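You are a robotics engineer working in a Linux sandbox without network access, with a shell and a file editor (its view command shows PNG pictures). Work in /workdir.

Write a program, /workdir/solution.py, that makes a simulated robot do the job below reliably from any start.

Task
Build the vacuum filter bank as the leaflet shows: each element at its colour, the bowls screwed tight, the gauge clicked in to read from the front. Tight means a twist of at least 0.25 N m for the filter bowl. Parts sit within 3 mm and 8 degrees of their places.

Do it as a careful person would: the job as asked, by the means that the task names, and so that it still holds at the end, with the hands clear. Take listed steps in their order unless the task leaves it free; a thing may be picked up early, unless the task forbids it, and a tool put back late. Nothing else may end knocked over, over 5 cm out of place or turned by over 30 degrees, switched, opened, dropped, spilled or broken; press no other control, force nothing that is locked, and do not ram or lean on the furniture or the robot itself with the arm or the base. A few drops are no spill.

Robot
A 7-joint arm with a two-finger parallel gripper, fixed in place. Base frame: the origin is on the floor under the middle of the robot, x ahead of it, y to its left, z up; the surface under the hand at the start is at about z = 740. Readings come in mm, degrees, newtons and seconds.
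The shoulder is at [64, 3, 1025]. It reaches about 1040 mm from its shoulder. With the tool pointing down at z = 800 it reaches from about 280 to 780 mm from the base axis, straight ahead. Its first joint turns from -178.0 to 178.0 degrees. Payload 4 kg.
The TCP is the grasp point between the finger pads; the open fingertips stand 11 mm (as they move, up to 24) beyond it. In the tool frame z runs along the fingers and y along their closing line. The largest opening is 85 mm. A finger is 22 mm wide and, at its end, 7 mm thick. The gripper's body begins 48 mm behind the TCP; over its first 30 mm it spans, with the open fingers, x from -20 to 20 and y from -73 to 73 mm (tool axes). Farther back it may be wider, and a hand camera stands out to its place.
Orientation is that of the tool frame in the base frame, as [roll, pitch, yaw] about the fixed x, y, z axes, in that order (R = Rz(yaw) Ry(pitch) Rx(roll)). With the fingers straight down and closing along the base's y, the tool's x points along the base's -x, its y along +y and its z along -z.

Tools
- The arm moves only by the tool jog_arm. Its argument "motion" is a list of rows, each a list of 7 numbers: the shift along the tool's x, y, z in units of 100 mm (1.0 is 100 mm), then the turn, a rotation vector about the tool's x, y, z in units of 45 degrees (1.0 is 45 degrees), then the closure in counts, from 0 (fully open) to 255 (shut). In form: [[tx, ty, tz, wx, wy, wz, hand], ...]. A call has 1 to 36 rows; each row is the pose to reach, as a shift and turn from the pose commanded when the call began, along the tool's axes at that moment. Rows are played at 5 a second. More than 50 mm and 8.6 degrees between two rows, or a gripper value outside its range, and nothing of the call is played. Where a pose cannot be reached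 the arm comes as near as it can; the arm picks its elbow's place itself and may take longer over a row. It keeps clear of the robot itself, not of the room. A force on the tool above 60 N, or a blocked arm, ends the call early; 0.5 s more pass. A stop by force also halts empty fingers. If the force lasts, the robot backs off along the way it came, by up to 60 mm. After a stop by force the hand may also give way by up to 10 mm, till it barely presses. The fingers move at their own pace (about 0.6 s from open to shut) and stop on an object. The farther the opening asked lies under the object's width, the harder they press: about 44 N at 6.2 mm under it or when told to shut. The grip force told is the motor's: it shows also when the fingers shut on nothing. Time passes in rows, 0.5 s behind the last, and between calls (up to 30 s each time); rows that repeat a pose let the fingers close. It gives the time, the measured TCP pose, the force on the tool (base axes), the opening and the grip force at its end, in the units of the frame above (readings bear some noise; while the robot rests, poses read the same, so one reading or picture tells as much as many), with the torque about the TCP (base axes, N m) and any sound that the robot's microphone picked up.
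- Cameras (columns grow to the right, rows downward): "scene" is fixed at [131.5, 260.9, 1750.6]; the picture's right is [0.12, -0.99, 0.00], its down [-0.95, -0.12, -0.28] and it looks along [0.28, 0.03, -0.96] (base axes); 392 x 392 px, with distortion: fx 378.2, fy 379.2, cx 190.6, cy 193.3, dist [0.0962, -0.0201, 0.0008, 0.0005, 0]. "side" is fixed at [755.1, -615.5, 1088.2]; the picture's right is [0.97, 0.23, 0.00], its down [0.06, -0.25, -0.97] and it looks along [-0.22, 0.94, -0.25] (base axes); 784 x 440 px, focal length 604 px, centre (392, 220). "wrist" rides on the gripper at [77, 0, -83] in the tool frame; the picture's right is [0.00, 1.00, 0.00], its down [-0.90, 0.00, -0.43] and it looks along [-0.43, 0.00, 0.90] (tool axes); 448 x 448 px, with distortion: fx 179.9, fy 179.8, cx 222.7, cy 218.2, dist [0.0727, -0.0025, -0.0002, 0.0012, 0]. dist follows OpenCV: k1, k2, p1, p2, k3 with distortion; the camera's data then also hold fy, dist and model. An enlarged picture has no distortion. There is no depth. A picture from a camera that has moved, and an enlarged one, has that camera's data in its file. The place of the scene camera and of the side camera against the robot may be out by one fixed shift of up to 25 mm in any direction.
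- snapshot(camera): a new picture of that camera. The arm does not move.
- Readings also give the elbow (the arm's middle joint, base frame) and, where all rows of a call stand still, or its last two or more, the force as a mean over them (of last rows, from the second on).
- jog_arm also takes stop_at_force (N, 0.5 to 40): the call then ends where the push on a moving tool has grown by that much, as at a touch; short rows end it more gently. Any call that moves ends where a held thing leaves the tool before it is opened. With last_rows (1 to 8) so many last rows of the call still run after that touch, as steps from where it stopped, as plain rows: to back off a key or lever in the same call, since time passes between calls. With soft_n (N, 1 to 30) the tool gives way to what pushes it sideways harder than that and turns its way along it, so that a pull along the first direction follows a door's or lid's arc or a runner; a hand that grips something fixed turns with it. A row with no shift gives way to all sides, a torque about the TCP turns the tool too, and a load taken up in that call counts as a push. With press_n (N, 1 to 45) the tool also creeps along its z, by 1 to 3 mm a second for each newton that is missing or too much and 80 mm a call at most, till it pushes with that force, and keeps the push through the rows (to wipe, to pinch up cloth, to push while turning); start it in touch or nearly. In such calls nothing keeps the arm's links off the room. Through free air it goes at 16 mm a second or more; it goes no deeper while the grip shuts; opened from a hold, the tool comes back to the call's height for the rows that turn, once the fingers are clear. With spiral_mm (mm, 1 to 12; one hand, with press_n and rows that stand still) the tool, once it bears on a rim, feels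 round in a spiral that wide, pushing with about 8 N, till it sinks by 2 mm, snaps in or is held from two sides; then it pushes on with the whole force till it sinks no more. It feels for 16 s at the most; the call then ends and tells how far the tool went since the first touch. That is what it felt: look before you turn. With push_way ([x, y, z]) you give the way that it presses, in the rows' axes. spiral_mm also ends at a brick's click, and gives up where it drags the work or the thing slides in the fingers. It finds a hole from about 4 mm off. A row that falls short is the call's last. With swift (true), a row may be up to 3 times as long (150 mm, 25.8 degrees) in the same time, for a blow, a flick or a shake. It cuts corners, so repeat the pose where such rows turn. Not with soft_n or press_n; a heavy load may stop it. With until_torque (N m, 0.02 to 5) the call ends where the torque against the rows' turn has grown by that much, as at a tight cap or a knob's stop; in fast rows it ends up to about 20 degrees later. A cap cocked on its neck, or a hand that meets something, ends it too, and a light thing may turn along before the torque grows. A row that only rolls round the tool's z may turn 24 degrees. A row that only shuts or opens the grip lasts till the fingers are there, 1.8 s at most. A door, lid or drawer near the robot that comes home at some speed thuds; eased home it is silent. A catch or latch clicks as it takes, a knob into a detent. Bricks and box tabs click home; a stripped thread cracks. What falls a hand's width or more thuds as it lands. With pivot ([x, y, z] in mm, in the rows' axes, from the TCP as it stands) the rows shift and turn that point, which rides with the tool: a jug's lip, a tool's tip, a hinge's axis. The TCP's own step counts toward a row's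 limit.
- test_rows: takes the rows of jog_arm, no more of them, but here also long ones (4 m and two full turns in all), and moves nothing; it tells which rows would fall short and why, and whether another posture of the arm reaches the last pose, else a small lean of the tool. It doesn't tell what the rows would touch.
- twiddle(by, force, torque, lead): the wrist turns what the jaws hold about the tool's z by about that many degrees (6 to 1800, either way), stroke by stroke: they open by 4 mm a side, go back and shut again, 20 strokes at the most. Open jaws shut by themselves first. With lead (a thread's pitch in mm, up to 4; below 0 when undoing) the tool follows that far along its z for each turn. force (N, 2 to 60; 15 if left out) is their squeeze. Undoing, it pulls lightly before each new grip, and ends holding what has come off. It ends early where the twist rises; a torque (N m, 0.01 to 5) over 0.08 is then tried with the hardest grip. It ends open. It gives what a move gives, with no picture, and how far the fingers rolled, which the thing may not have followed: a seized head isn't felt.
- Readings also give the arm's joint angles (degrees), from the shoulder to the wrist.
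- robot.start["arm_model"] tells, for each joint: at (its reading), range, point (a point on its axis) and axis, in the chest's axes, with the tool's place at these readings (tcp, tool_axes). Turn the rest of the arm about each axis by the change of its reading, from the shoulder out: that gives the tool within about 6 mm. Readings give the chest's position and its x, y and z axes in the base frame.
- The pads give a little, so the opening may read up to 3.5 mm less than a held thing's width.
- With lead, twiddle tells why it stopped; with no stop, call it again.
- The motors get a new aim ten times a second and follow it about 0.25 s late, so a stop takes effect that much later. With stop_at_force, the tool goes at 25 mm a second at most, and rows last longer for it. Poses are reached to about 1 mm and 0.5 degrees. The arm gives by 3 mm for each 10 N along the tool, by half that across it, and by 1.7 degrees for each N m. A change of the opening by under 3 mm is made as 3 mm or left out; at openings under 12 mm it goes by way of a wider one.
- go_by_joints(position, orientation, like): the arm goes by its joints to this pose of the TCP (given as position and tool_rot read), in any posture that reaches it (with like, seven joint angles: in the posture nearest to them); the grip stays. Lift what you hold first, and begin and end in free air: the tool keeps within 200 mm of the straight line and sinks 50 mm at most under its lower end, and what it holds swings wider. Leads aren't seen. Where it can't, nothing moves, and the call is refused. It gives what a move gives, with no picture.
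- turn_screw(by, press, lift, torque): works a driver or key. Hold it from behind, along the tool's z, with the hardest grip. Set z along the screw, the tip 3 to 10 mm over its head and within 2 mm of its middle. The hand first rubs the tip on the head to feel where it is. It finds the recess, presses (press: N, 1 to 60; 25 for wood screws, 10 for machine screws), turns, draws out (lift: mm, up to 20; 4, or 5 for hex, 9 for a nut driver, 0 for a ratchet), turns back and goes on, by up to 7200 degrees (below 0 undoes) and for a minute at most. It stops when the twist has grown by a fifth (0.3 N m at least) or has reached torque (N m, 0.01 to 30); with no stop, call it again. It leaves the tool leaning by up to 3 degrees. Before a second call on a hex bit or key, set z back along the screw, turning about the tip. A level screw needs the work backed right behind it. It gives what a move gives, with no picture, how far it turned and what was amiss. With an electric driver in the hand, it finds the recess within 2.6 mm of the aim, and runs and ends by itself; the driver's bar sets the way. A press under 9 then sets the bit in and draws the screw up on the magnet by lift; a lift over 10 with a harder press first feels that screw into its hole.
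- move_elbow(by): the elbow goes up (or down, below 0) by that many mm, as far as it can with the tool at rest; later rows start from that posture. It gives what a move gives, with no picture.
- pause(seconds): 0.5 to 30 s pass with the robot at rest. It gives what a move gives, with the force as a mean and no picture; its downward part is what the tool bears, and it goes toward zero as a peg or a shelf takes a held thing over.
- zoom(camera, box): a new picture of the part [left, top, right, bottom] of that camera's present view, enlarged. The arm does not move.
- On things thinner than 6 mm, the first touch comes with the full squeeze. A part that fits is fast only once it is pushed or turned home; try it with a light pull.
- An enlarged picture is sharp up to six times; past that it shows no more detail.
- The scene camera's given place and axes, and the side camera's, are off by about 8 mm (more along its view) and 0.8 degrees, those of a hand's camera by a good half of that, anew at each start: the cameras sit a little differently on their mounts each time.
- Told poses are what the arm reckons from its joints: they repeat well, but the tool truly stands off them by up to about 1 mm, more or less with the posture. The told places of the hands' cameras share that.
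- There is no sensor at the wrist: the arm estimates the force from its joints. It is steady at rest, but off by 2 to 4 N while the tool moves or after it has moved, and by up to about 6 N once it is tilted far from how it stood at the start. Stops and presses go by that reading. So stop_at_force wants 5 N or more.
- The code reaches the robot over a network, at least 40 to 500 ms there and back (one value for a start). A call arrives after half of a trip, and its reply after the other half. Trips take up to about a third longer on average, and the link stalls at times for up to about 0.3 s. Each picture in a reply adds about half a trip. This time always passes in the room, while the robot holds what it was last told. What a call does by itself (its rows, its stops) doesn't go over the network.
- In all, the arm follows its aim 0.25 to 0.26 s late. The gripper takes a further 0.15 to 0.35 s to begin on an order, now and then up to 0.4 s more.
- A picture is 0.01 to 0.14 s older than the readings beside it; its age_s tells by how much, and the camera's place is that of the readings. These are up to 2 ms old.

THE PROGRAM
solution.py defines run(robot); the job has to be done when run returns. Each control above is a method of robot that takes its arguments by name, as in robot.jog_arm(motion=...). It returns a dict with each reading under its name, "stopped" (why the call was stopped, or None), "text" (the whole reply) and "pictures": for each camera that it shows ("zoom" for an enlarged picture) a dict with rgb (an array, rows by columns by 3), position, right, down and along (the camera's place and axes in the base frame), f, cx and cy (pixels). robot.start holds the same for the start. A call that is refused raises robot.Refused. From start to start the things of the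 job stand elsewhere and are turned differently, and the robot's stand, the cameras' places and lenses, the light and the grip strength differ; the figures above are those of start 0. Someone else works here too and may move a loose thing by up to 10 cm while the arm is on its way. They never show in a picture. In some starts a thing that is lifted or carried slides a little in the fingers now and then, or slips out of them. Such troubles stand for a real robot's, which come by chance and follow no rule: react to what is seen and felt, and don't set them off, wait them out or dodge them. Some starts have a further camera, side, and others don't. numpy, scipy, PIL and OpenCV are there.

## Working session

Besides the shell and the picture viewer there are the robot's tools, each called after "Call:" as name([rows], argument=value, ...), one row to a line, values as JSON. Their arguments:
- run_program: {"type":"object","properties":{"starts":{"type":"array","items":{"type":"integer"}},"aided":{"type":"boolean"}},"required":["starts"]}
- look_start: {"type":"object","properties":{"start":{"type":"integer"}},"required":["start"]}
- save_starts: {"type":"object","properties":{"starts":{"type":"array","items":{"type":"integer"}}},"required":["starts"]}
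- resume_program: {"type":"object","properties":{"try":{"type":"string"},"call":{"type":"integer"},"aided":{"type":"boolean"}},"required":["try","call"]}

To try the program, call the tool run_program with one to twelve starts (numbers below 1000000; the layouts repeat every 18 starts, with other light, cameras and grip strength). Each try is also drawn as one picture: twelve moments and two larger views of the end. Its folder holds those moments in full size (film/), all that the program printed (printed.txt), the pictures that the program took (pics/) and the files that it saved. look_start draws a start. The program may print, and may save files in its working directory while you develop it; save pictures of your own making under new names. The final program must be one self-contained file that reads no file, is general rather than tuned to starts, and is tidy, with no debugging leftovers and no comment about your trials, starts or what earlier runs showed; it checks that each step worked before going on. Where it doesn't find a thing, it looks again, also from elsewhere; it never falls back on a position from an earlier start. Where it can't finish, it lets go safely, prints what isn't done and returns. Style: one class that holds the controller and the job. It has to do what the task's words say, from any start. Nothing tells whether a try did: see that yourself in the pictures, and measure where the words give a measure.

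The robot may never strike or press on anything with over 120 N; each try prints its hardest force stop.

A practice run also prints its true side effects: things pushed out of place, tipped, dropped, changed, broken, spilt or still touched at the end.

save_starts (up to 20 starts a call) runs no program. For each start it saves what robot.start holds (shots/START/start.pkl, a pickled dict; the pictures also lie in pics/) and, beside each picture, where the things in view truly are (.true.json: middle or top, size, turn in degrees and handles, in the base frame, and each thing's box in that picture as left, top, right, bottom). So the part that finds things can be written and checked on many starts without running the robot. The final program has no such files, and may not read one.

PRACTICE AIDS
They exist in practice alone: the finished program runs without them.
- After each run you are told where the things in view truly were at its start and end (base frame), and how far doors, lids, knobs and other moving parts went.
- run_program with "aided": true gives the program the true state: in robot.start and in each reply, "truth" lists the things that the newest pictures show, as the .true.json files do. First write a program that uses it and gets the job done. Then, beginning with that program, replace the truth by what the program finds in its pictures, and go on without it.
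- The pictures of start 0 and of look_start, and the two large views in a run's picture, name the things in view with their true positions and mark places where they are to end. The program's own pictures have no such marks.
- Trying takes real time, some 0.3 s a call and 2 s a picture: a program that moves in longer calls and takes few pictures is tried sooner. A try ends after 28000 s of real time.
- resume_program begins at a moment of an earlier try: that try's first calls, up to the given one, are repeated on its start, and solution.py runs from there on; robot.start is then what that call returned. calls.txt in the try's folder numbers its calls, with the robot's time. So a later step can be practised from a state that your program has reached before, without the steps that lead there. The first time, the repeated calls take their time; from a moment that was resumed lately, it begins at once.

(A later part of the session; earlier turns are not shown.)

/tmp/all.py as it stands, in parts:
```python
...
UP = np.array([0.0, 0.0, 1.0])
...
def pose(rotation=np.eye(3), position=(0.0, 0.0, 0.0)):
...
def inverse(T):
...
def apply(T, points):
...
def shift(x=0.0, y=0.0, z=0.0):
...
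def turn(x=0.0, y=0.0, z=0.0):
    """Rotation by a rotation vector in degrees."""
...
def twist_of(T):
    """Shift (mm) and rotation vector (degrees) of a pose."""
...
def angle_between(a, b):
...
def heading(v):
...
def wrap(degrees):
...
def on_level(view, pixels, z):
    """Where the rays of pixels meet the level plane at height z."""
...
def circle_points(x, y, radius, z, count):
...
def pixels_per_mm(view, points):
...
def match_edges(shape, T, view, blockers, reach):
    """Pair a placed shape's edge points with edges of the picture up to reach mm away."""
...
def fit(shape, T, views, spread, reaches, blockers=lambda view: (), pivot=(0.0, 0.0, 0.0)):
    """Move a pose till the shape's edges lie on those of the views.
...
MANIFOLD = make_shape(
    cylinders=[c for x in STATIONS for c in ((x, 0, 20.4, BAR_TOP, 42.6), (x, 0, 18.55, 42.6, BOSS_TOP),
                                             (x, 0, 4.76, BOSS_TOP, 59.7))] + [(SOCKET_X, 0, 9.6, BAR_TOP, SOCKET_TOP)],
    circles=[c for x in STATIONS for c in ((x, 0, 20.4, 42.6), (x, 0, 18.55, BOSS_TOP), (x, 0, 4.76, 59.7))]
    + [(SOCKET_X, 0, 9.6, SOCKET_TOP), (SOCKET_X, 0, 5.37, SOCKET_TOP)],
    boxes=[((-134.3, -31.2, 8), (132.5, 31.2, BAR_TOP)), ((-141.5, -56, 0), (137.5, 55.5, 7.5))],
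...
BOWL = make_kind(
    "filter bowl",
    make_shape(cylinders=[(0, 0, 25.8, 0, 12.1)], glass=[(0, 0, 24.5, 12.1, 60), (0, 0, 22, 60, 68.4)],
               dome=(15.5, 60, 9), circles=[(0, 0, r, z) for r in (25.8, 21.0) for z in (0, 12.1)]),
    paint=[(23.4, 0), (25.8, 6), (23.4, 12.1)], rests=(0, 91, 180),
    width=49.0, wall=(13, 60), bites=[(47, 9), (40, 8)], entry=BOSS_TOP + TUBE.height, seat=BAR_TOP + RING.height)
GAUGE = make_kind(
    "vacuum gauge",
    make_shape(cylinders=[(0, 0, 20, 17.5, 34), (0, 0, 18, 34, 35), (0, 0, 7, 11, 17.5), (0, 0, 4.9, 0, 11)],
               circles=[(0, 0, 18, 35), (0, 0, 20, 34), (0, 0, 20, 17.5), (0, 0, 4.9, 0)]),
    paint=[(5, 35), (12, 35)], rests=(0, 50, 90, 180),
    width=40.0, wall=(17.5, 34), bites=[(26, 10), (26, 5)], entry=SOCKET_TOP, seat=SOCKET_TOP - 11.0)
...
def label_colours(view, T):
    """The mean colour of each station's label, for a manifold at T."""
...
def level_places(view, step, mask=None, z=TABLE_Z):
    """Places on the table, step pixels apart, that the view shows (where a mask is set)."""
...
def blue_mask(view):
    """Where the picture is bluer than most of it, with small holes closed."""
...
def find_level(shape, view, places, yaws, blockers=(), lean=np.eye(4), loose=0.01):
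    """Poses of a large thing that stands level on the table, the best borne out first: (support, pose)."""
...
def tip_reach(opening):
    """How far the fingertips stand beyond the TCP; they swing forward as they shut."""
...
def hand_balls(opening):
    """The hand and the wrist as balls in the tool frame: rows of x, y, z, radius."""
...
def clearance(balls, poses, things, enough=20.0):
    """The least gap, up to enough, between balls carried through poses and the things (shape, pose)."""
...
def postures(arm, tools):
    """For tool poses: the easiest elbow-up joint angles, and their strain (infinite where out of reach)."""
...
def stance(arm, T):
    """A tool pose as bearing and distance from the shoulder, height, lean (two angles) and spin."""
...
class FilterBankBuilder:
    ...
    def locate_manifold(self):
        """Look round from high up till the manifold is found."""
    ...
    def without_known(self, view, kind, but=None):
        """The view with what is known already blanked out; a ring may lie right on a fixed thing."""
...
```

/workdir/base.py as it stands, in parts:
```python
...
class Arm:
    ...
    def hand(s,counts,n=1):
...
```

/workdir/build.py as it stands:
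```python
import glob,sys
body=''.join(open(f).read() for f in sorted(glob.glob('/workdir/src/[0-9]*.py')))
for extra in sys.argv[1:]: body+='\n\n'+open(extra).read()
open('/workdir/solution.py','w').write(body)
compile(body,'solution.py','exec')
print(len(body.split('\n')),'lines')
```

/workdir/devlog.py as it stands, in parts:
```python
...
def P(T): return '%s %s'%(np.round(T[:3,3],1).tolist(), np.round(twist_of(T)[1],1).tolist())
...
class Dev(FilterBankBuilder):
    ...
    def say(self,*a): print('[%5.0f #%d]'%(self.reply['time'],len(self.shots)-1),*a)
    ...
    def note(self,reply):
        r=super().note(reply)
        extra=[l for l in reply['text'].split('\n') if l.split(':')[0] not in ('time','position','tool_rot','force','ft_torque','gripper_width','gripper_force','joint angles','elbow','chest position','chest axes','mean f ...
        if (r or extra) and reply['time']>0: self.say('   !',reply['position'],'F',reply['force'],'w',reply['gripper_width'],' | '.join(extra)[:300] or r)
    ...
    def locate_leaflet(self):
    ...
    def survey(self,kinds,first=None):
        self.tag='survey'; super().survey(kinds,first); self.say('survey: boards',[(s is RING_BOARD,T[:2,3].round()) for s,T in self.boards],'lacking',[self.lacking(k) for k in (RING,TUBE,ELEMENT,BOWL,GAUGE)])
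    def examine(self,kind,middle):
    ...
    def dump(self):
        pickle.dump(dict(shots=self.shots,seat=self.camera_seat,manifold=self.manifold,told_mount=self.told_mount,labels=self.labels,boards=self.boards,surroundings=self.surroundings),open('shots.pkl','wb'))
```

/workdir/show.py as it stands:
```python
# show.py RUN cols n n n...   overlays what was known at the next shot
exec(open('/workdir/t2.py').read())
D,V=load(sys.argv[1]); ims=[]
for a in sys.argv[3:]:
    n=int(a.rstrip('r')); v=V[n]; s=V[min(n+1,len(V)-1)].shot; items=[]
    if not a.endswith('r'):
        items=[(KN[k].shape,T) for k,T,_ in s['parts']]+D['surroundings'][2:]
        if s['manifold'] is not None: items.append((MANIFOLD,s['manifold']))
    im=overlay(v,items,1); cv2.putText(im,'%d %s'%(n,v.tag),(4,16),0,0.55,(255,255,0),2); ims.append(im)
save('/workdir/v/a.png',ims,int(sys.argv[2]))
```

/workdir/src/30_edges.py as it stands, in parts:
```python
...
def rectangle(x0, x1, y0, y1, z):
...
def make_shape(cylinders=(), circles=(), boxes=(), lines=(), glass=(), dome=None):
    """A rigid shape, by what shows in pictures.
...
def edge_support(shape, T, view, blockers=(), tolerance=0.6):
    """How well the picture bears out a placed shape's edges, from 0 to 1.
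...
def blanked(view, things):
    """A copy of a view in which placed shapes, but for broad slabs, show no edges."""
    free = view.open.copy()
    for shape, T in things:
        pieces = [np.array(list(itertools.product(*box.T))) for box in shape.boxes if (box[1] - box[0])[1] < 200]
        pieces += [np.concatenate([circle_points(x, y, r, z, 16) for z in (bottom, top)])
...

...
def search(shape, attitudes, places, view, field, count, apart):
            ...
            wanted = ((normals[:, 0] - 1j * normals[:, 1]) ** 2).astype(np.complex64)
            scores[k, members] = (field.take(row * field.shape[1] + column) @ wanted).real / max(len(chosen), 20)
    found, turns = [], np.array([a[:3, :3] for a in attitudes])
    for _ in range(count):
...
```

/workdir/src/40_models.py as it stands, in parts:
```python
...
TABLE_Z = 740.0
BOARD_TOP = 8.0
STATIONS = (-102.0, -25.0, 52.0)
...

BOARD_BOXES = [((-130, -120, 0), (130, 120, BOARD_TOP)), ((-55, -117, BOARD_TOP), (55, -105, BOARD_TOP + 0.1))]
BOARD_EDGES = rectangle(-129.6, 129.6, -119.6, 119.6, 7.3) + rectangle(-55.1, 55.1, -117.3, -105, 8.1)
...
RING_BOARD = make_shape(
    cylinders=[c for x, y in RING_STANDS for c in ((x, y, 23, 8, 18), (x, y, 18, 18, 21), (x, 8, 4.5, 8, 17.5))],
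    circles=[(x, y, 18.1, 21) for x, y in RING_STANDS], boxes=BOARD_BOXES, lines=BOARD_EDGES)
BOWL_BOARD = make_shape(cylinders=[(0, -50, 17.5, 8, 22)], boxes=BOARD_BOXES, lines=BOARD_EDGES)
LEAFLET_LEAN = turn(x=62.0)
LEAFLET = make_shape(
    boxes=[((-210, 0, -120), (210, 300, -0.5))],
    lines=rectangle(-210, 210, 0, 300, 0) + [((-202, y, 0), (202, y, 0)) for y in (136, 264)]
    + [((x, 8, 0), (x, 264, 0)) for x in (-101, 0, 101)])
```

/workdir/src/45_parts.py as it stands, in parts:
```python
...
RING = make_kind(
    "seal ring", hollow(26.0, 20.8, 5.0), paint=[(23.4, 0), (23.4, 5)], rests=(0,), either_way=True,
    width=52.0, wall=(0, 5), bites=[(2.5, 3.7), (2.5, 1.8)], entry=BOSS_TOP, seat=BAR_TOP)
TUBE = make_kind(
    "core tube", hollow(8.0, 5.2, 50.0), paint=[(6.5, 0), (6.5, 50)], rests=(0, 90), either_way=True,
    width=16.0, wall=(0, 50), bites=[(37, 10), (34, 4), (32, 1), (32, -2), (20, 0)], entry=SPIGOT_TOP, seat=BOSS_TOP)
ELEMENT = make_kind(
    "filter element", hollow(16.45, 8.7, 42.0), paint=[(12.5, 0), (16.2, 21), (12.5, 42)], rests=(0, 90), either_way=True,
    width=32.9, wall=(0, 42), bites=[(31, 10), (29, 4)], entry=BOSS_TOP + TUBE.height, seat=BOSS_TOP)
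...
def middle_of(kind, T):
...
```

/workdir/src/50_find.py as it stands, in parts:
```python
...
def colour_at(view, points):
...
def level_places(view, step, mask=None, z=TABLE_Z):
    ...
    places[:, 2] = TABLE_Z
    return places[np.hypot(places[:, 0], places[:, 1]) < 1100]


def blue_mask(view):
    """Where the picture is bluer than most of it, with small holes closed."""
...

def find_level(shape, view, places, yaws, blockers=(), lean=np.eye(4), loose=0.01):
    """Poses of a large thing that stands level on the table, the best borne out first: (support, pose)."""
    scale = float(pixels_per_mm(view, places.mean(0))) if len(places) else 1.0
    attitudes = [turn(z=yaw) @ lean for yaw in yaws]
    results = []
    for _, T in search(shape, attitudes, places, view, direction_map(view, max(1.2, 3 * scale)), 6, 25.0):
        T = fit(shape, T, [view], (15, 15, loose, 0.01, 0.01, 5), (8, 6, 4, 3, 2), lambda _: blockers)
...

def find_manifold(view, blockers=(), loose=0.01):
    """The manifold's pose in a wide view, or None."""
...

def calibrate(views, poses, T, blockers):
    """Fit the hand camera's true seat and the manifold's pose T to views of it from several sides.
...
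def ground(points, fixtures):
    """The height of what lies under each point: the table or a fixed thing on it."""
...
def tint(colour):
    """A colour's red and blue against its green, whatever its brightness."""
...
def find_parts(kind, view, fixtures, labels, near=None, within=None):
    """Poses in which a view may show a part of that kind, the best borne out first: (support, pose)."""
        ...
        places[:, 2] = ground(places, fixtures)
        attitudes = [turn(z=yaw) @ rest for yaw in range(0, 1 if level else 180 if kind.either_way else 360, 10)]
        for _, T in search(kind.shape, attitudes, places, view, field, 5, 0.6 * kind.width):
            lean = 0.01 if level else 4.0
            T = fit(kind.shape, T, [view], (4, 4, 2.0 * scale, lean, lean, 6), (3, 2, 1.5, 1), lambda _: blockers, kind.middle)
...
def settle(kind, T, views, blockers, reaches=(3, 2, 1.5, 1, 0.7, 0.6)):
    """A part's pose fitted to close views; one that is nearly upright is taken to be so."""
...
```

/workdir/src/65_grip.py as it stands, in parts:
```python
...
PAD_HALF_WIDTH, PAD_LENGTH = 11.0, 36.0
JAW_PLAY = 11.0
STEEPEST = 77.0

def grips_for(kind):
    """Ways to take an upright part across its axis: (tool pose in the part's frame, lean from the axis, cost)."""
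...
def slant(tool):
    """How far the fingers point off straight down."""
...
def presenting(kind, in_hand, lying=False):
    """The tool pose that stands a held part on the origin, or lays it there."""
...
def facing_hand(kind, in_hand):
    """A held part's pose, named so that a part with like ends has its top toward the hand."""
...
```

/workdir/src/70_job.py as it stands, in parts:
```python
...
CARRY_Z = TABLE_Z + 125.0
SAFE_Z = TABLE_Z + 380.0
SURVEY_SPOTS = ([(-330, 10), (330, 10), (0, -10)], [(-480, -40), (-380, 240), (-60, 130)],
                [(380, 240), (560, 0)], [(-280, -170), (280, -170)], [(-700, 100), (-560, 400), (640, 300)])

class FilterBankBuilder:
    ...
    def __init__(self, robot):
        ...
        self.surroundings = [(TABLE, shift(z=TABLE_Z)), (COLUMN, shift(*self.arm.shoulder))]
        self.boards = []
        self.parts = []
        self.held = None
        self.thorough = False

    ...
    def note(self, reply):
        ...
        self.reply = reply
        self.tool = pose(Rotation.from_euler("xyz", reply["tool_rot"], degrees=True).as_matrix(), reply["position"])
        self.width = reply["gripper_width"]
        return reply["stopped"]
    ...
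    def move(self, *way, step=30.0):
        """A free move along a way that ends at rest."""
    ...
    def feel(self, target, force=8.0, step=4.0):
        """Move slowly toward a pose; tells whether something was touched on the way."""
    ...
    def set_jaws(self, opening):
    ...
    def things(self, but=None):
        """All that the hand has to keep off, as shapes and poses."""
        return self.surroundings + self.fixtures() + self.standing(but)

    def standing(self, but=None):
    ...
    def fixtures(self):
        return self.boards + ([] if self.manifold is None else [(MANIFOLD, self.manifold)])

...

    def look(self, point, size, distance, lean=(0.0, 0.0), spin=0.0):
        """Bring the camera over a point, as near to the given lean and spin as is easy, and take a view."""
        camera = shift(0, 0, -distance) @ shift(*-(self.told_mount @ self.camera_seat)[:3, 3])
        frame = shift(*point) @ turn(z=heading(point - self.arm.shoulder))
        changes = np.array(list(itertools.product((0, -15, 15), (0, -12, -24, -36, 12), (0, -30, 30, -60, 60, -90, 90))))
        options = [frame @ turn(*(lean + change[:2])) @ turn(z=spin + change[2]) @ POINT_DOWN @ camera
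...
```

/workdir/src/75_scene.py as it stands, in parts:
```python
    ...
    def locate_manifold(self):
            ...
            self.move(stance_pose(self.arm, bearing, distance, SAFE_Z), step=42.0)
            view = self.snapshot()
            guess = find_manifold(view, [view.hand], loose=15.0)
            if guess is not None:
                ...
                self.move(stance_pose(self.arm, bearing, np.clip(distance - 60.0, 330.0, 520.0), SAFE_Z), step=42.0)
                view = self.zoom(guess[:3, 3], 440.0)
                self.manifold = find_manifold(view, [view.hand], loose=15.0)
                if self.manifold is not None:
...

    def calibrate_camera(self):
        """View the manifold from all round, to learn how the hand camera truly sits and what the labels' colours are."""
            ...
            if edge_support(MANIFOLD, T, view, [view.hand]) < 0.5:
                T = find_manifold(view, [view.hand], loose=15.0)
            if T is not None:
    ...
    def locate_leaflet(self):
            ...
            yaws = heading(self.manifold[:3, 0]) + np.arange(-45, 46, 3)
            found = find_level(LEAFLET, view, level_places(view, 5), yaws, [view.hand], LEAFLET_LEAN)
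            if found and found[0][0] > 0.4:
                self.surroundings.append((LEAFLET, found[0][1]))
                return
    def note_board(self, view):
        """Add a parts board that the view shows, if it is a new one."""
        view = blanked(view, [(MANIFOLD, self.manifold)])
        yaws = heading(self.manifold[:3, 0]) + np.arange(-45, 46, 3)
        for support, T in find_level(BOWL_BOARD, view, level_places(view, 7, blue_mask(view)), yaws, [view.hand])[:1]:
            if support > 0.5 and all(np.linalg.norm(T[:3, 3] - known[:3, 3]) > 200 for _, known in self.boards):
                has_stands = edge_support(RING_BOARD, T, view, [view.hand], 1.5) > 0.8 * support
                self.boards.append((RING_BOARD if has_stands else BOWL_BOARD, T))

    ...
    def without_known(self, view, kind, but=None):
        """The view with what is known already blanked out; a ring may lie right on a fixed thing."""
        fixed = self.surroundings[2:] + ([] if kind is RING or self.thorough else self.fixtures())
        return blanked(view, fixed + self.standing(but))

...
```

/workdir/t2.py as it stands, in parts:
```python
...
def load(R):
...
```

View /workdir/v/a.png

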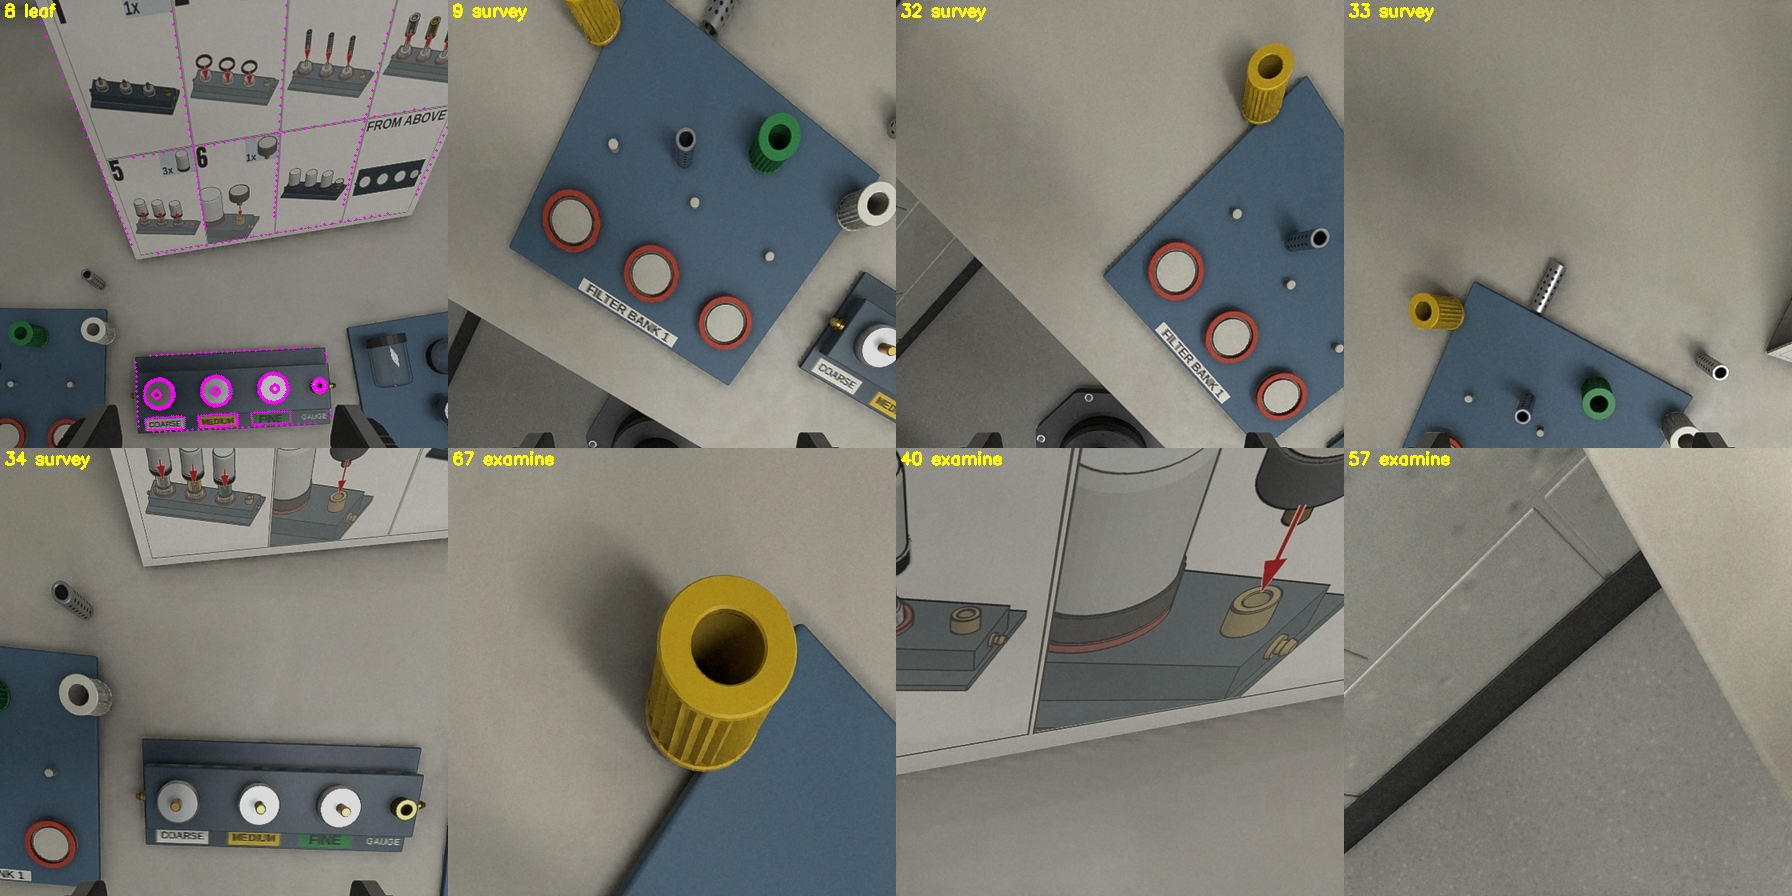

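```bash
cd /workdir; python3 - <<'E'
exec(open('t2.py').read())
D,V=load('010_start10')
for v in V[:9]:
    v.camera=v.told
    r=find_level(MANIFOLD,v,level_places(v,max(2,int(5*pixels_per_mm(v,on_level(v,v.centre,740)))),blue_mask(v),760),range(0,360,5),[v.hand],loose=15)
    print(v.tag,v.tool[:3,3].round(),v.size,round(v.faint,2),[(round(s,2),T[:3,3].round().tolist(),round(heading(T[:3,0]))) for s,T in r[:3]], label_colours(v,r[0][1]).round().tolist())
E
python3 show.py 010_start10 5 0r 1r 2r 7r 8r
```

```text
start [ 446.  102. 1121.] [448 448] 0.09 [(0.42, [395.0, 187.0, 750.0], -91), (0.34, [393.0, 236.0, 750.0], 92), (0.31, [390.0, 110.0, 741.0], -91)] [[71.0, 73.0, 83.0], [110.0, 96.0, 98.0], [81.0, 95.0, 106.0]]
start [ 421. -210. 1120.] [448 448] 0.09 [(0.76, [449.0, -96.0, 740.0], -96), (0.59, [454.0, -46.0, 739.0], 84), (0.5, [457.0, -21.0, 743.0], -96)] [[149.0, 147.0, 141.0], [151.0, 134.0, 73.0], [67.0, 101.0, 76.0]]
start [ 389.  -82. 1120.] [448 448] 0.06 [(0.63, [454.0, -45.0, 741.0], 85), (0.53, [457.0, -18.0, 742.0], -95), (0.51, [461.0, 32.0, 741.0], 85)] [[88.0, 93.0, 95.0], [68.0, 73.0, 77.0], [49.0, 56.0, 61.0]]
start [ 525. -271. 1121.] [448 448] 0.07 [(0.67, [450.0, -96.0, 741.0], -96), (0.55, [454.0, -45.0, 739.0], 84), (0.48, [449.0, -125.0, 747.0], 85)] [[70.0, 79.0, 84.0], [120.0, 111.0, 78.0], [75.0, 101.0, 86.0]]
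start [ 473.   72. 1120.] [448 448] 0.09 [(0.4, [395.0, 184.0, 748.0], -91), (0.35, [395.0, 232.0, 753.0], 91), (0.31, [386.0, 109.0, 743.0], -95)] [[74.0, 82.0, 94.0], [128.0, 108.0, 112.0], [85.0, 96.0, 110.0]]
start [ 591.   92. 1120.] [448 448] 0.08 [(0.5, [447.0, -121.0, 740.0], 85), (0.47, [443.0, -171.0, 740.0], -94), (0.39, [404.0, 187.0, 745.0], -90)] [[85.0, 91.0, 96.0], [83.0, 87.0, 91.0], [90.0, 93.0, 97.0]]
start [ 330.  321. 1120.] [448 448] 0.09 [(0.66, [449.0, -97.0, 736.0], -95), (0.6, [454.0, -48.0, 736.0], 85), (0.39, [383.0, 201.0, 738.0], -89)] [[178.0, 174.0, 168.0], [159.0, 142.0, 83.0], [71.0, 107.0, 81.0]]
start [ 389.  -83. 1120.] [448 448] 0.06 [(0.62, [454.0, -45.0, 741.0], 85), (0.55, [457.0, -18.0, 742.0], -95), (0.53, [461.0, 31.0, 742.0], 85)] [[85.0, 89.0, 92.0], [64.0, 70.0, 74.0], [47.0, 54.0, 58.0]]
cal [379. -16. 930.] [448 448] 0.06 [(0.57, [457.0, -18.0, 740.0], -95), (0.53, [461.0, 32.0, 740.0], 85), (0.44, [464.0, 58.0, 741.0], -95)] [[58.0, 73.0, 84.0], [174.0, 166.0, 154.0], [194.0, 159.0, 63.0]]
```

```bash
cd /workdir; python3 - <<'E'
import re
s=open('src/50_find.py').read()
a=s.index('def blue_mask'); b=s.index('def find_level')
s=s[:a]+s[b:]
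a=s.index('def find_manifold'); b=s.index('def calibrate')
s=s[:a]+'''def find_manifold(view, least):
    """The manifold's pose in a wide view, with at least that support and a label at each station, or None."""
    step = max(2, int(6 * pixels_per_mm(view, on_level(view, view.size / 2, TABLE_Z))))
    for support, T in find_level(MANIFOLD, view, level_places(view, step), range(0, 360, 5), loose=15.0):
        labels = label_colours(view, T) + 3.0
        bare = colour_at(view, apply(T, [((a + b) / 2, -44, 8) for a, b in zip(STATIONS, STATIONS[1:])])).mean(0) + 3.0
        contrasts = np.linalg.norm(np.log(labels / bare), axis=1)
        if support > least and contrasts.min() > 0.2 and np.ptp(tint(labels), axis=0).min() > 0.3:
            return T
    return None


'''+s[b:]
s=s.replace("def find_level(shape, view, places, yaws, blockers=(), lean","def find_level(shape, view, places, yaws, lean")
s=s.replace('''    attitudes = [turn(z=yaw) @ lean for yaw in yaws]
    results = []''','''    attitudes, blockers, results = [turn(z=yaw) @ lean for yaw in yaws], [view.hand], []''')
s=s.replace("max(1.2, 3 * scale)), 6, 25.0)","max(1.2, 3 * scale)), 8, 25.0)")
s=s.replace('''        attitudes = [turn(z=yaw) @ rest for yaw in range(0, 1 if level else 180 if kind.either_way else 360, 10)]
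''','''        count = 1 + int(35 * math.sin(math.radians(tilt))) // (2 if kind.either_way and tilt == 90 else 1)
        attitudes = [turn(z=yaw) @ rest for yaw in np.arange(count) / count * (180 if kind.either_way and tilt == 90 else 360)]
''')
s=s.replace("lean = 0.01 if level else 4.0","lean = 0.5 * scale if level else 4.0")
open('src/50_find.py','w').write(s)

s=open('src/30_edges.py').read()
s=s.replace('''            scores[k, members] = (field.take(row * field.shape[1] + column) @ wanted).real / max(len(chosen), 20)
''','''            main = (wanted * wanted.sum().conjugate()).real > 0
            halves = np.stack([wanted * half / max(half.sum(), 8) for half in (main, ~main)], 1).astype(np.complex64)
            borne = (field.take(row * field.shape[1] + column) @ halves).real
            scores[k, members] = borne.mean(1) + borne.min(1)
''')
s=s.replace('"""A copy of a view in which placed shapes, but for broad slabs, show no edges."""','"""A copy of a view in which placed shapes show no edges."""')
s=s.replace(" for box in shape.boxes if (box[1] - box[0])[1] < 200]"," for box in shape.boxes]")
open('src/30_edges.py','w').write(s)

s=open('src/40_models.py').read()
a=s.index('BOARD_BOXES'); b=s.index('LEAFLET_LEAN')
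s=s[:a]+'''BOARD = make_shape(boxes=[((-130, -120, 0), (130, 120, BOARD_TOP))],
                   lines=rectangle(-129.6, 129.6, -119.6, 119.6, 7.3) + rectangle(-55.1, 55.1, -117.3, -105, 8.1))
BOARD_LABEL = ((-55, -117, 0), (55, -105, BOARD_TOP))
RING_STANDS = make_shape(
    cylinders=[c for x in (-85, 0, 85) for c in ((x, -66, 23, 8, 15), (x, -66, 18, 15, 21), (x, 8, 4.5, 8, 17.5))],
    circles=[(x, -66, 18.1, 21) for x in (-85, 0, 85)], boxes=[BOARD_LABEL])
GAUGE_BLOCK = make_shape(cylinders=[(0, -50, 17.5, 8, 22)], boxes=[BOARD_LABEL])

'''+s[b:]
s=s.replace("boxes=[((-210, 0, -120), (210, 300, -0.5))]","boxes=[((-210, 0, -6), (210, 300, -0.5)), ((-150, 40, -120), (150, 240, -6))]")
open('src/40_models.py','w').write(s)

s=open('src/45_parts.py').read()
s=s.replace("rests=(0,), either_way","rests=(0, 25, 50), either_way").replace("(12.5, 42)], rests=(0, 90)","(12.5, 42)], rests=(0, 18, 90)")
open('src/45_parts.py','w').write(s)

s=open('src/70_job.py').read()
s=s.replace("        self.boards = []\n","        self.boards, self.fittings, self.leaflet = [], [], []\n")
s=s.replace("return self.surroundings + self.fixtures() + self.standing(but)","return self.surroundings + self.leaflet + self.fixtures() + self.standing(but)")
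s=s.replace("return self.boards + ([]","return self.boards + self.fittings + ([]")
s=s.replace('''    def look(self, point, size, distance, lean=(0.0, 0.0), spin=0.0):
        """Bring the camera over a point, as near to the given lean and spin as is easy, and take a view."""
        camera = shift(0, 0, -distance) @ shift''','''    def look(self, point, size, distance, lean=(0.0, 0.0), spin=0.0):
        """Bring the camera over a point, as near to the given lean and spin as is easy, and take a view."""
        camera = turn(y=SQUINT) @ shift(0, 0, -distance) @ turn(y=-SQUINT) @ shift''')
s=s.replace("        frame = shift(*point) @ turn(z=heading(point - self.arm.shoulder))\n","        frame = shift(*point) @ turn(z=heading(point - self.arm.shoulder))\n")
s=s.replace("SAFE_Z = TABLE_Z + 380.0\n","SAFE_Z = TABLE_Z + 380.0\nSQUINT = -6.0\n")
open('src/70_job.py','w').write(s)

s=open('src/75_scene.py').read()
s=s.replace('''            view = self.snapshot()
            guess = find_manifold(view, [view.hand], loose=15.0)''','''            guess = find_manifold(self.snapshot(), 0.45)''')
s=s.replace('''                view = self.zoom(guess[:3, 3], 440.0)
                self.manifold = find_manifold(view, [view.hand], loose=15.0)''','''                self.manifold = find_manifold(self.zoom(guess[:3, 3], 440.0), 0.55)''')
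s=s.replace("T = find_manifold(view, [view.hand], loose=15.0)","T = find_manifold(view, 0.55)")
s=s.replace("yaws, [view.hand], LEAFLET_LEAN)","yaws, LEAFLET_LEAN)").replace("self.surroundings.append((LEAFLET, found[0][1]))","self.leaflet = [(LEAFLET, found[0][1])]")
s=s.replace("find_level(BOWL_BOARD, view, level_places(view, 7, blue_mask(view)), yaws, [view.hand])","find_level(BOARD, view, level_places(view, 6), yaws)")
s=s.replace('''                has_stands = edge_support(RING_BOARD, T, view, [view.hand], 1.5) > 0.8 * support
                self.boards.append((RING_BOARD if has_stands else BOWL_BOARD, T))''','''                has_stands = edge_support(RING_STANDS, T, view, [view.hand], 1.5) > 0.45
                self.boards.append((BOARD, T))
                self.fittings.append((RING_STANDS if has_stands else GAUGE_BLOCK, T))''')
s=s.replace("view = blanked(view, [(MANIFOLD, self.manifold)])","view = blanked(view, self.leaflet + [(MANIFOLD, self.manifold)])")
s=s.replace('''        fixed = self.surroundings[2:] + ([] if kind is RING or self.thorough else self.fixtures())
        return blanked(view, fixed + self.standing(but))''','''        fixed = [] if kind is RING or self.thorough else self.fittings + [(MANIFOLD, self.manifold)]
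        return blanked(view, self.leaflet + fixed + self.standing(but))''')
open('src/75_scene.py','w').write(s)
s=open('devlog.py').read()
s=s.replace("self.surroundings[2:]","self.leaflet").replace("[(s is RING_BOARD,T[:2,3].round()) for s,T in self.boards]","[(s is RING_STANDS,T[:2,3].round()) for s,T in self.fittings]").replace("surroundings=self.surroundings","leaflet=self.leaflet,fittings=self.fittings")
s=s.replace("    def calibrate_camera(self):","""    def move(self,*way,**k):
        try: super().move(*way,**k)
        finally:
            q=np.array(self.reply['joint angles']); w=postures(self.arm,self.tool)
            if np.abs(wrap(q-w[0][0])).max()>self.qlimit: self.say('   q',q.round().astype(int).tolist(),'want',w[0][0].round().astype(int).tolist(),stance(self.arm,self.tool).round().astype(int).tolist())
    qlimit=25
    def calibrate_camera(self):""")
open('devlog.py','w').write(s)
E
sed -i "s/D\['surroundings'\]\[2:\]/D.get('leaflet',[])/" show.py
python3 - <<'E'
exec(open('/workdir/t2.py').read())
import time
D,V=load('010_start10')
for v in V[:9]:
    v.camera=v.told; t=time.time(); T=find_manifold(v,0.45); print(T is not None and (T[:3,3].round(),round(edge_support(MANIFOLD,T,v,[v.hand],1.5),2)),round(time.time()-t,1))
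D,V=load('010_start4'); fx=[(BOARD,T) for _,T in D['boards']]+[(MANIFOLD,D['manifold'])]; bl=[(RING_STANDS,D['boards'][0][1]),(LEAFLET,D['surroundings'][2][1]),fx[-1]]
print([edge_support(RING_STANDS,T,V[n],[],1.5) for (_,T),n in zip(D['boards'],(9,10))])
for n,k in ((33,TUBE),(33,ELEMENT),(32,ELEMENT),(67,ELEMENT),(34,TUBE)):
    t=time.time(); r=find_parts(k,blanked(V[n],bl),fx,D['labels']); print(n,[(round(s,2),middle_of(k,T).round().tolist(),round(angle_between(T[:3,2],UP))) for s,T in r[:6]],round(time.time()-t,1))
# squint check
T=turn(y=SQUINT)@shift(0,0,-200)@turn(y=-SQUINT); print(inverse(T)[:3,3])
E
```

```text
(array([449., -94., 740.]), 0.68) 31.2
(array([449., -96., 740.]), 0.76) 44.1
(array([450., -95., 741.]), 0.81) 6.7
False 29.9
False 29.6
(array([449., -94., 739.]), 0.66) 30.1
(array([449., -97., 736.]), 0.66) 32.0
(array([449., -95., 741.]), 0.81) 5.3
(array([449., -95., 740.]), 0.85) 8.2
[0.9162541743265606, 0.10716462758334525]
33 [(0.77, [199.0, 620.0, 771.0], 0), (0.76, [391.0, 604.0, 763.0], 0), (0.49, [257.0, 729.0, 748.0], 90), (0.44, [264.0, 691.0, 748.0], 89), (0.42, [220.0, 740.0, 748.0], 87), (0.39, [272.0, 739.0, 765.0], 0)] 1.0
33 [(0.84, [273.0, 606.0, 764.0], 0), (0.8, [148.0, 735.0, 759.0], 18), (0.72, [348.0, 539.0, 760.0], 0), (0.69, [273.0, 600.0, 768.0], 20), (0.63, [274.0, 611.0, 771.0], 5), (0.62, [272.0, 612.0, 773.0], 8)] 1.9
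32 [(0.83, [153.0, 737.0, 759.0], 18), (0.58, [49.0, 586.0, 764.0], 93), (0.52, [46.0, 583.0, 764.0], 88), (0.43, [151.0, 739.0, 766.0], 19), (0.42, [148.0, 742.0, 759.0], 1), (0.36, [118.0, 714.0, 757.0], 88)] 1.4
67 [(0.86, [152.0, 736.0, 763.0], 19), (0.48, [155.0, 746.0, 759.0], 20), (0.44, [149.0, 741.0, 760.0], 3), (0.43, [145.0, 735.0, 764.0], 14), (0.32, [137.0, 737.0, 768.0], 17), (0.29, [147.0, 742.0, 756.0], 20)] 0.6
34 [(0.84, [391.0, 605.0, 764.0], 1), (0.48, [315.0, 516.0, 756.0], 91), (0.39, [347.0, 543.0, 767.0], 0), (0.24, [355.0, 550.0, 748.0], 85), (0.24, [361.0, 565.0, 774.0], 0), (0.21, [193.0, 470.0, 756.0], 92)] 0.9
[-20.90569265   0.         198.90437907]
```

```bash
cd /workdir; python3 - <<'E'
s=open('src/50_find.py').read()
s=s.replace('''    return places[np.hypot(places[:, 0], places[:, 1]) < 1100]''','''    distance = np.hypot(places[:, 0], places[:, 1])
    return places[(distance > 240) & (distance < 1020) & (places[:, 0] > -0.35 * distance)]''')
s=s.replace("step = max(2, int(6 * pixels_per_mm(view, on_level(view, view.size / 2, TABLE_Z))))","step = max(3, int(6 * pixels_per_mm(view, on_level(view, view.size / 2, TABLE_Z))))")
s=s.replace("max(1.2, 3 * scale)), 8, 25.0)","max(1.5, 3 * scale)), 8, 25.0)")
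open('src/50_find.py','w').write(s)
E
python3 - <<'E'
exec(open('/workdir/t2.py').read())
import time
D,V=load('010_start10')
for v in V[:9]:
    v.camera=v.told; t=time.time(); T=find_manifold(v,0.45); print(T is not None and (T[:3,3].round(),round(edge_support(MANIFOLD,T,v,[v.hand],1.5),2)),round(time.time()-t,1))
E
cat > src/80_handle.py <<'E'

    # ------------------------------------------------------------ taking and setting down

    def room(self, poses, openings, part):
        """The gap round the hand in these poses; fixed things, whose places are sure, may come nearer."""
        balls = np.concatenate([hand_balls(round(opening)) for opening in openings])
        fixed = clearance(balls, poses, self.surroundings + self.fixtures(), 4.0) - 0.3
        return min(clearance(balls, poses, self.leaflet + self.standing(part), 10.0) - 1.5, 3.0 * fixed)

    def plan_grip(self, part, seat):
        """The best tool pose in a part's frame: along its axis if it can go to its seat so, else one to set it up by."""
        kind = part.kind
        ends = [np.eye(4), kind.other_way] if kind.either_way else [np.eye(4)]
        spins = [turn(z=heading(part.pose[2, :3]) + spin) for spin in range(0, 360, 15)]
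        grips, costs = [], []
        for spin, end, (grip, lean, cost) in itertools.product(spins, ends, grips_for(kind)):
            grip = spin @ end @ grip
            tool = part.pose @ grip
            if slant(tool) > STEEPEST or abs(tool[2, 1]) > (0.8 if lean == 0 else 0.2):
                continue
            if lean == 0 and kind is GAUGE and not (part.dial_read and self.seating(part, inverse(grip), seat)):
                cost += 12.0
            elif lean:
                cost += 12.0 + (lean / 50) ** 2 if lean < STEEPEST else 24.0 + ((lean - 90) / 50) ** 2
            grips.append(grip)
            costs.append(cost + (slant(tool) / 40) ** 2)
        tools = [part.pose @ grip for grip in grips]
        opening = kind.width + JAW_PLAY

        def room(k):
            way = [tools[k] @ shift(z=-back) for back in (0, 15, 30, 50, APPROACH)] + [shift(z=40) @ tools[k]]
            gap = min(self.room(way, [opening], part), self.room(way[:1], [kind.width], part))
            if gap <= 0 or clearance(hand_balls(round(opening)), way[:1], [(kind.shape, part.pose)]) < 1.0:
                return 0.0
            in_hand = facing_hand(kind, inverse(grips[k]))
            return gap if costs[k] < 12.0 or self.staging(part, in_hand) is not None else 0.0

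        costs = np.array(costs) + 0.3 * postures(self.arm, [tool @ shift(z=-APPROACH) for tool in tools])[1]
        k = self.easiest(tools, costs, room)
        if k is None:
            raise RuntimeError(f"no way to take the {kind.name}")
        return grips[k]

    def pick(self, part, seat):
        """Take a part and lift it clear."""
        kind, grip = part.kind, self.plan_grip(part, seat)
        self.opening = kind.width + JAW_PLAY
        self.travel(part.pose @ grip @ shift(z=-APPROACH))
        self.confirm(part, self.zoom(middle_of(kind, part.pose), kind.size + 65.0))
        grasp = part.pose @ grip
        self.move(grasp @ shift(z=8.0 - APPROACH))
        self.retreat = self.aim
        if self.feel(grasp):
            self.parts.remove(part)
            raise RuntimeError(f"the hand met something on its way to the {kind.name}")
        self.set_jaws(kind.width - SQUEEZE)
        if abs(self.width - kind.width + 1.0) > 4.0:
            self.parts.remove(part)
            raise RuntimeError(f"the jaws did not shut on the {kind.name}")
        part.in_hand = facing_hand(kind, inverse(self.tool) @ part.pose)
        part.in_hand[1, 3] -= middle_of(kind, part.in_hand)[1]
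        self.held, self.retreat = part, None
        if self.feel(shift(z=25.0) @ self.aim, force=15.0):
            raise RuntimeError(f"the {kind.name} did not come up")

    def confirm(self, part, view):
        """Refine a part's pose by one more view; if it is no longer there, forget it."""
        kind, view = part.kind, self.without_known(view, part.kind, but=part)
        T = settle(kind, part.pose, part.views + [view], lambda v: [v.hand], (1.5, 1, 0.7, 0.6))
        if edge_support(kind.shape, T, view, [view.hand], 0.5) < 0.4:
            self.parts.remove(part)
            raise RuntimeError(f"the {kind.name} is not where it was")
        spin = heading((inverse(T) @ part.pose)[:3, 0])
        part.pose = T @ turn(z=spin)

    def check_hold(self, view):
        """Measure how the held part sits in the jaws, between which it may have slid or swung."""
        part, kind = self.held, self.held.kind
        if self.width < kind.width - 5.0:
            raise RuntimeError(f"the {kind.name} has left the hand")
        view = Record(**{**vars(view), "camera": inverse(view.tool) @ view.camera})
        fingers, pads = [(view.hand[0], np.eye(4))], np.array([0.0, 0.0, tip_reach(kind.width) - 8.0])
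        results = []
        for slide, swing in itertools.product((0, 3, 7, 12), (0, -9, 9, -22, 22)):
            down = view.tool[:3, :3].T @ -UP * (slide, 0, slide)
            T = shift(*(pads + down)) @ turn(y=swing) @ shift(*-pads) @ part.in_hand
            T = fit(kind.shape, T, [view], (3, 0.25, 3, 0.3, 5, 0.3), (2.5, 1.5, 1, 0.7, 0.5), lambda _: fingers,
                    apply(inverse(T), pads))
            results.append((edge_support(kind.shape, T, view, fingers, 0.35) - (0.04 if slide or swing else 0.0), T))
        support, T = max(results, key=lambda result: result[0])
        if support < 0.35:
            raise RuntimeError(f"the {kind.name} is not seen in the hand")
        part.in_hand = T
        return support

    def seating(self, part, in_hand, seat):
        """The best tool pose, in a list, that brings a held part to a seat on the manifold; empty if there is none."""
        kind, home = part.kind, self.manifold @ seat
        if kind is GAUGE:
            tools = [home @ inverse(in_hand)]
        else:
            tools = [home @ turn(z=spin) @ inverse(in_hand) for spin in range(0, 360, 15)]
        aside = [np.linalg.norm((apply(tool, self.told_mount[:3, 3]) - apply(self.manifold, (0, -60, 0)))[:2]) / 60
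                 for tool in tools]
        k = self.easiest(tools, aside, lambda k: self.room(
            [shift(z=up) @ tools[k] for up in (3, 20, 45)], [kind.width + JAW_PLAY], part))
        return [] if k is None else [tools[k]]

    def free_spots(self, part, radius):
        """Level spots on the table or a board, between the fixed things, with nothing else within radius."""
        corners = np.concatenate([apply(T, [(x, y, 0) for x in shape.bounds[:, 0] for y in shape.bounds[:, 1]])
                                  for shape, T in self.fixtures()] + [[T[:3, 3]] for _, T in self.leaflet])
        known = cv2.convexHull(corners[:, :2].astype(np.float32))
        grid = apply(self.manifold, list(itertools.product(range(-440, 441, 40), range(-140, 181, 40), [0])))
        spots = []
        for spot in grid:
            heights = ground(circle_points(*spot[:2], radius, 0, 12), self.fixtures())
            ball = np.array([[*spot[:2], heights[0] + 15.0, radius]])
            if (np.ptp(heights) < 0.5 and heights[0] < TABLE_Z + 10 and cv2.pointPolygonTest(known, spot[:2], True) > radius
                    and clearance(ball, [np.eye(4)], self.leaflet + self.fittings + self.standing(part)
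                                  + [(MANIFOLD, self.manifold)]) > 12.0):
                spots.append((*spot[:2], heights[0]))
        return np.reshape(spots, (-1, 3))

    def staging(self, part, in_hand):
        """The best tool pose that sets a held part down within easy reach, upright if it can be; or None."""
        kind = part.kind
        lying = angle_between(in_hand[:3, 2], -UP) > STEEPEST + 6
        base = presenting(kind, in_hand, lying)
        spots = self.free_spots(part, max(kind.width, kind.height * lying) / 2 + 16.0)
        ease = (np.linalg.norm((spots - self.arm.shoulder)[:, :2], axis=1) - 500.0) ** 2 / 120 ** 2
        ease += np.linalg.norm((spots - part.pose[:3, 3])[:, :2], axis=1) / 200
        choices = list(itertools.product(np.argsort(ease)[:25], range(0, 360, 20)))
        tools = [shift(*spots[k]) @ turn(z=spin) @ base for k, spin in choices]
        if not tools:
            return None

        def room(k):
            way = [shift(z=up) @ tools[k] for up in (0, 30, 60)] + [tools[k] @ shift(z=-back) for back in (25, 50)]
            return self.room(way, [kind.width + JAW_PLAY], part)

        k = self.easiest(tools, [ease[k] for k, _ in choices], room)
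        return None if k is None else tools[k]

    def set_down(self):
        """Set the held part on a free spot, and find it there."""
        part, kind = self.held, self.held.kind
        tool = self.staging(part, part.in_hand)
        if tool is None:
            raise RuntimeError(f"no place to set the {kind.name} down")
        self.travel(shift(z=25.0) @ tool)
        planned = tool @ part.in_hand
        self.check_hold(self.zoom(apply(self.tool, middle_of(kind, part.in_hand)), kind.size + 50.0))
        tool = planned @ turn(z=heading((inverse(planned) @ tool @ part.in_hand)[:3, 0])) @ inverse(part.in_hand)
        self.move(shift(z=12.0) @ tool)
        self.feel(shift(z=-3.0) @ tool, force=6.0, step=1.5)
        self.let_go()
        self.parts.remove(part)
        return self.examine(kind, middle_of(kind, planned))

    def let_go(self):
        """Open the jaws and draw the fingers back."""
        part, self.held = self.held, None
        part.pose = self.tool @ part.in_hand
        self.set_jaws(part.kind.width + JAW_PLAY)
        self.move(self.aim @ shift(z=-50.0), step=12.0)
E
python3 - <<'E'
s=open('/workdir/src/65_grip.py').read()
s=s.replace("JAW_PLAY = 11.0\n","JAW_PLAY, SQUEEZE, APPROACH = 11.0, 7.5, 85.0\n")
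open('/workdir/src/65_grip.py','w').write(s)
s=open('/workdir/src/70_job.py').read()
s=s.replace("        self.held = None\n","        self.held = self.retreat = None\n")
open('/workdir/src/70_job.py','w').write(s)
E
cat > src/85_fit.py <<'E'

    # ------------------------------------------------------------ fitting parts

    def track_manifold(self, view):
        """Refine the manifold's pose by a close view; the parts on it go along."""
        blockers = [view.hand] + self.standing() + ([(self.held.kind.shape, view.tool @ self.held.in_hand)] if self.held else [])
        T = fit(MANIFOLD, self.manifold, [view], (2, 2, 1.5, 0.01, 0.01, 0.5), (3, 2, 1.5, 1, 0.7, 0.6), lambda _: blockers)
        match = match_edges(MANIFOLD, T, view, blockers, 0.6)
        support = 0.0 if match is None else float(np.mean(match.weights))
        if support < 0.35:
            raise RuntimeError("the manifold is not where it was")
        for part in self.parts:
            if part.placed:
                part.pose = T @ inverse(self.manifold) @ part.pose
        self.manifold = T
        return support

    def line_up(self, seat):
        """Bring the held part over its seat, by sight; gives the tool pose that has it home."""
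        part, kind = self.held, self.held.kind
        lift = shift(z=kind.entry - kind.seat + 10.0)
        tool = self.seating(part, part.in_hand, seat)[0]
        self.travel(shift(z=12.0) @ lift @ tool)
        for _ in range(4):
            view = self.zoom(apply(self.tool, middle_of(kind, part.in_hand)), 190.0)
            self.check_hold(view)
            self.track_manifold(view)
            home = self.manifold @ seat
            if kind is not GAUGE:
                home = home @ turn(z=heading((inverse(home) @ tool @ part.in_hand)[:3, 0]))
            tool = home @ inverse(part.in_hand)
            off, swing = twist_of(inverse(lift @ home) @ view.tool @ part.in_hand)
            if np.hypot(*off[:2]) < 1.5 and np.linalg.norm(swing) < 2.0 and off[2] < 5.0:
                return tool
            self.move(lift @ tool)
        raise RuntimeError(f"the {kind.name} does not keep its place in the hand")
E
cat >> devlog.py <<'E'
    def plan_grip(self,part,seat):
        t=time.process_time(); g=super().plan_grip(part,seat); self.say('grip',part.kind.name,'at',part.pose[:3,3].round(),'stance',stance(self.arm,part.pose@g).round().astype(int).tolist(),'lean',round(angle_between(g[:3,2],-UP)),'%.1fs'%(time.process_time()-t)); return g
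    def confirm(self,part,view):
        self.shots[-1]['tag']='confirm'; T=part.pose
        try: super().confirm(part,view)
        finally: self.say('confirm',round(edge_support(part.kind.shape,part.pose,self.without_known(view,part.kind,part),[view.hand],.5),2),P(inverse(T)@part.pose))
    def check_hold(self,view):
        self.shots[-1]['tag']='hold'; T=self.held.in_hand; s=super().check_hold(view); N=self.held.in_hand; self.shots[-1]['hold']=(self.held.kind.name,N)
        self.say('hold',round(s,2),'foot moved',(N[:3,3]-T[:3,3]).round(2).tolist(),'swing',twist_of(N@inverse(T))[1].round(1).tolist(),'w',self.width,self.reply['gripper_force']); return s
    def track_manifold(self,view):
        T=self.manifold; s=super().track_manifold(view); self.say('track',round(s,2),P(inverse(T)@self.manifold),'aim-tool',(self.aim[:3,3]-view.tool[:3,3]).round(2).tolist()); return s
    def state(self,tag):
        r=self.reply; self.say(tag,'p',r['position'],'rot',r['tool_rot'],'F',r['force'],'T',r['ft_torque'],'w',r['gripper_width'],r['gripper_force'],'aim-tool',(self.aim[:3,3]-self.tool[:3,3]).round(2).tolist())
E
cat > exp4.py <<'E'
def run(robot):
    d=Dev(robot)
    try:
        d.unfold(); d.locate_manifold(); d.calibrate_camera(); d.locate_leaflet()
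        d.survey((RING,ELEMENT,GAUGE,BOWL,TUBE))
        for kind in (RING,TUBE,ELEMENT):
            for k,x in enumerate(STATIONS):
                part=[p for p in d.parts if p.kind is kind and not p.placed and p.station in (None,k)][0]
                seat=shift(x,0,kind.seat)
                d.pick(part,seat); tool=d.line_up(seat)
                d.move(shift(z=kind.entry-kind.seat+4)@tool); d.state('pre')
                t=d.feel(shift(z=-2)@tool,8.0,2.5); d.state('in %s %s'%(t,P(inverse(tool)@d.tool)))
                d.let_go(); part.placed=True; part.pose=d.manifold@seat
                v=d.zoom(middle_of(kind,part.pose),150); d.shots[-1]['tag']='after'
    except Exception: traceback.print_exc()
    d.dump()
E
python3 build.py devlog.py exp4.py
```

```text
(array([449., -94., 740.]), 0.68) 37.6
(array([449., -96., 740.]), 0.76) 34.2
(array([450., -95., 741.]), 0.81) 6.9
False 41.0
False 37.1
(array([449., -94., 739.]), 0.66) 35.1
(array([449., -97., 736.]), 0.66) 34.7
(array([449., -95., 741.]), 0.81) 8.9
(array([449., -95., 740.]), 0.85) 10.9
1387 lines
```

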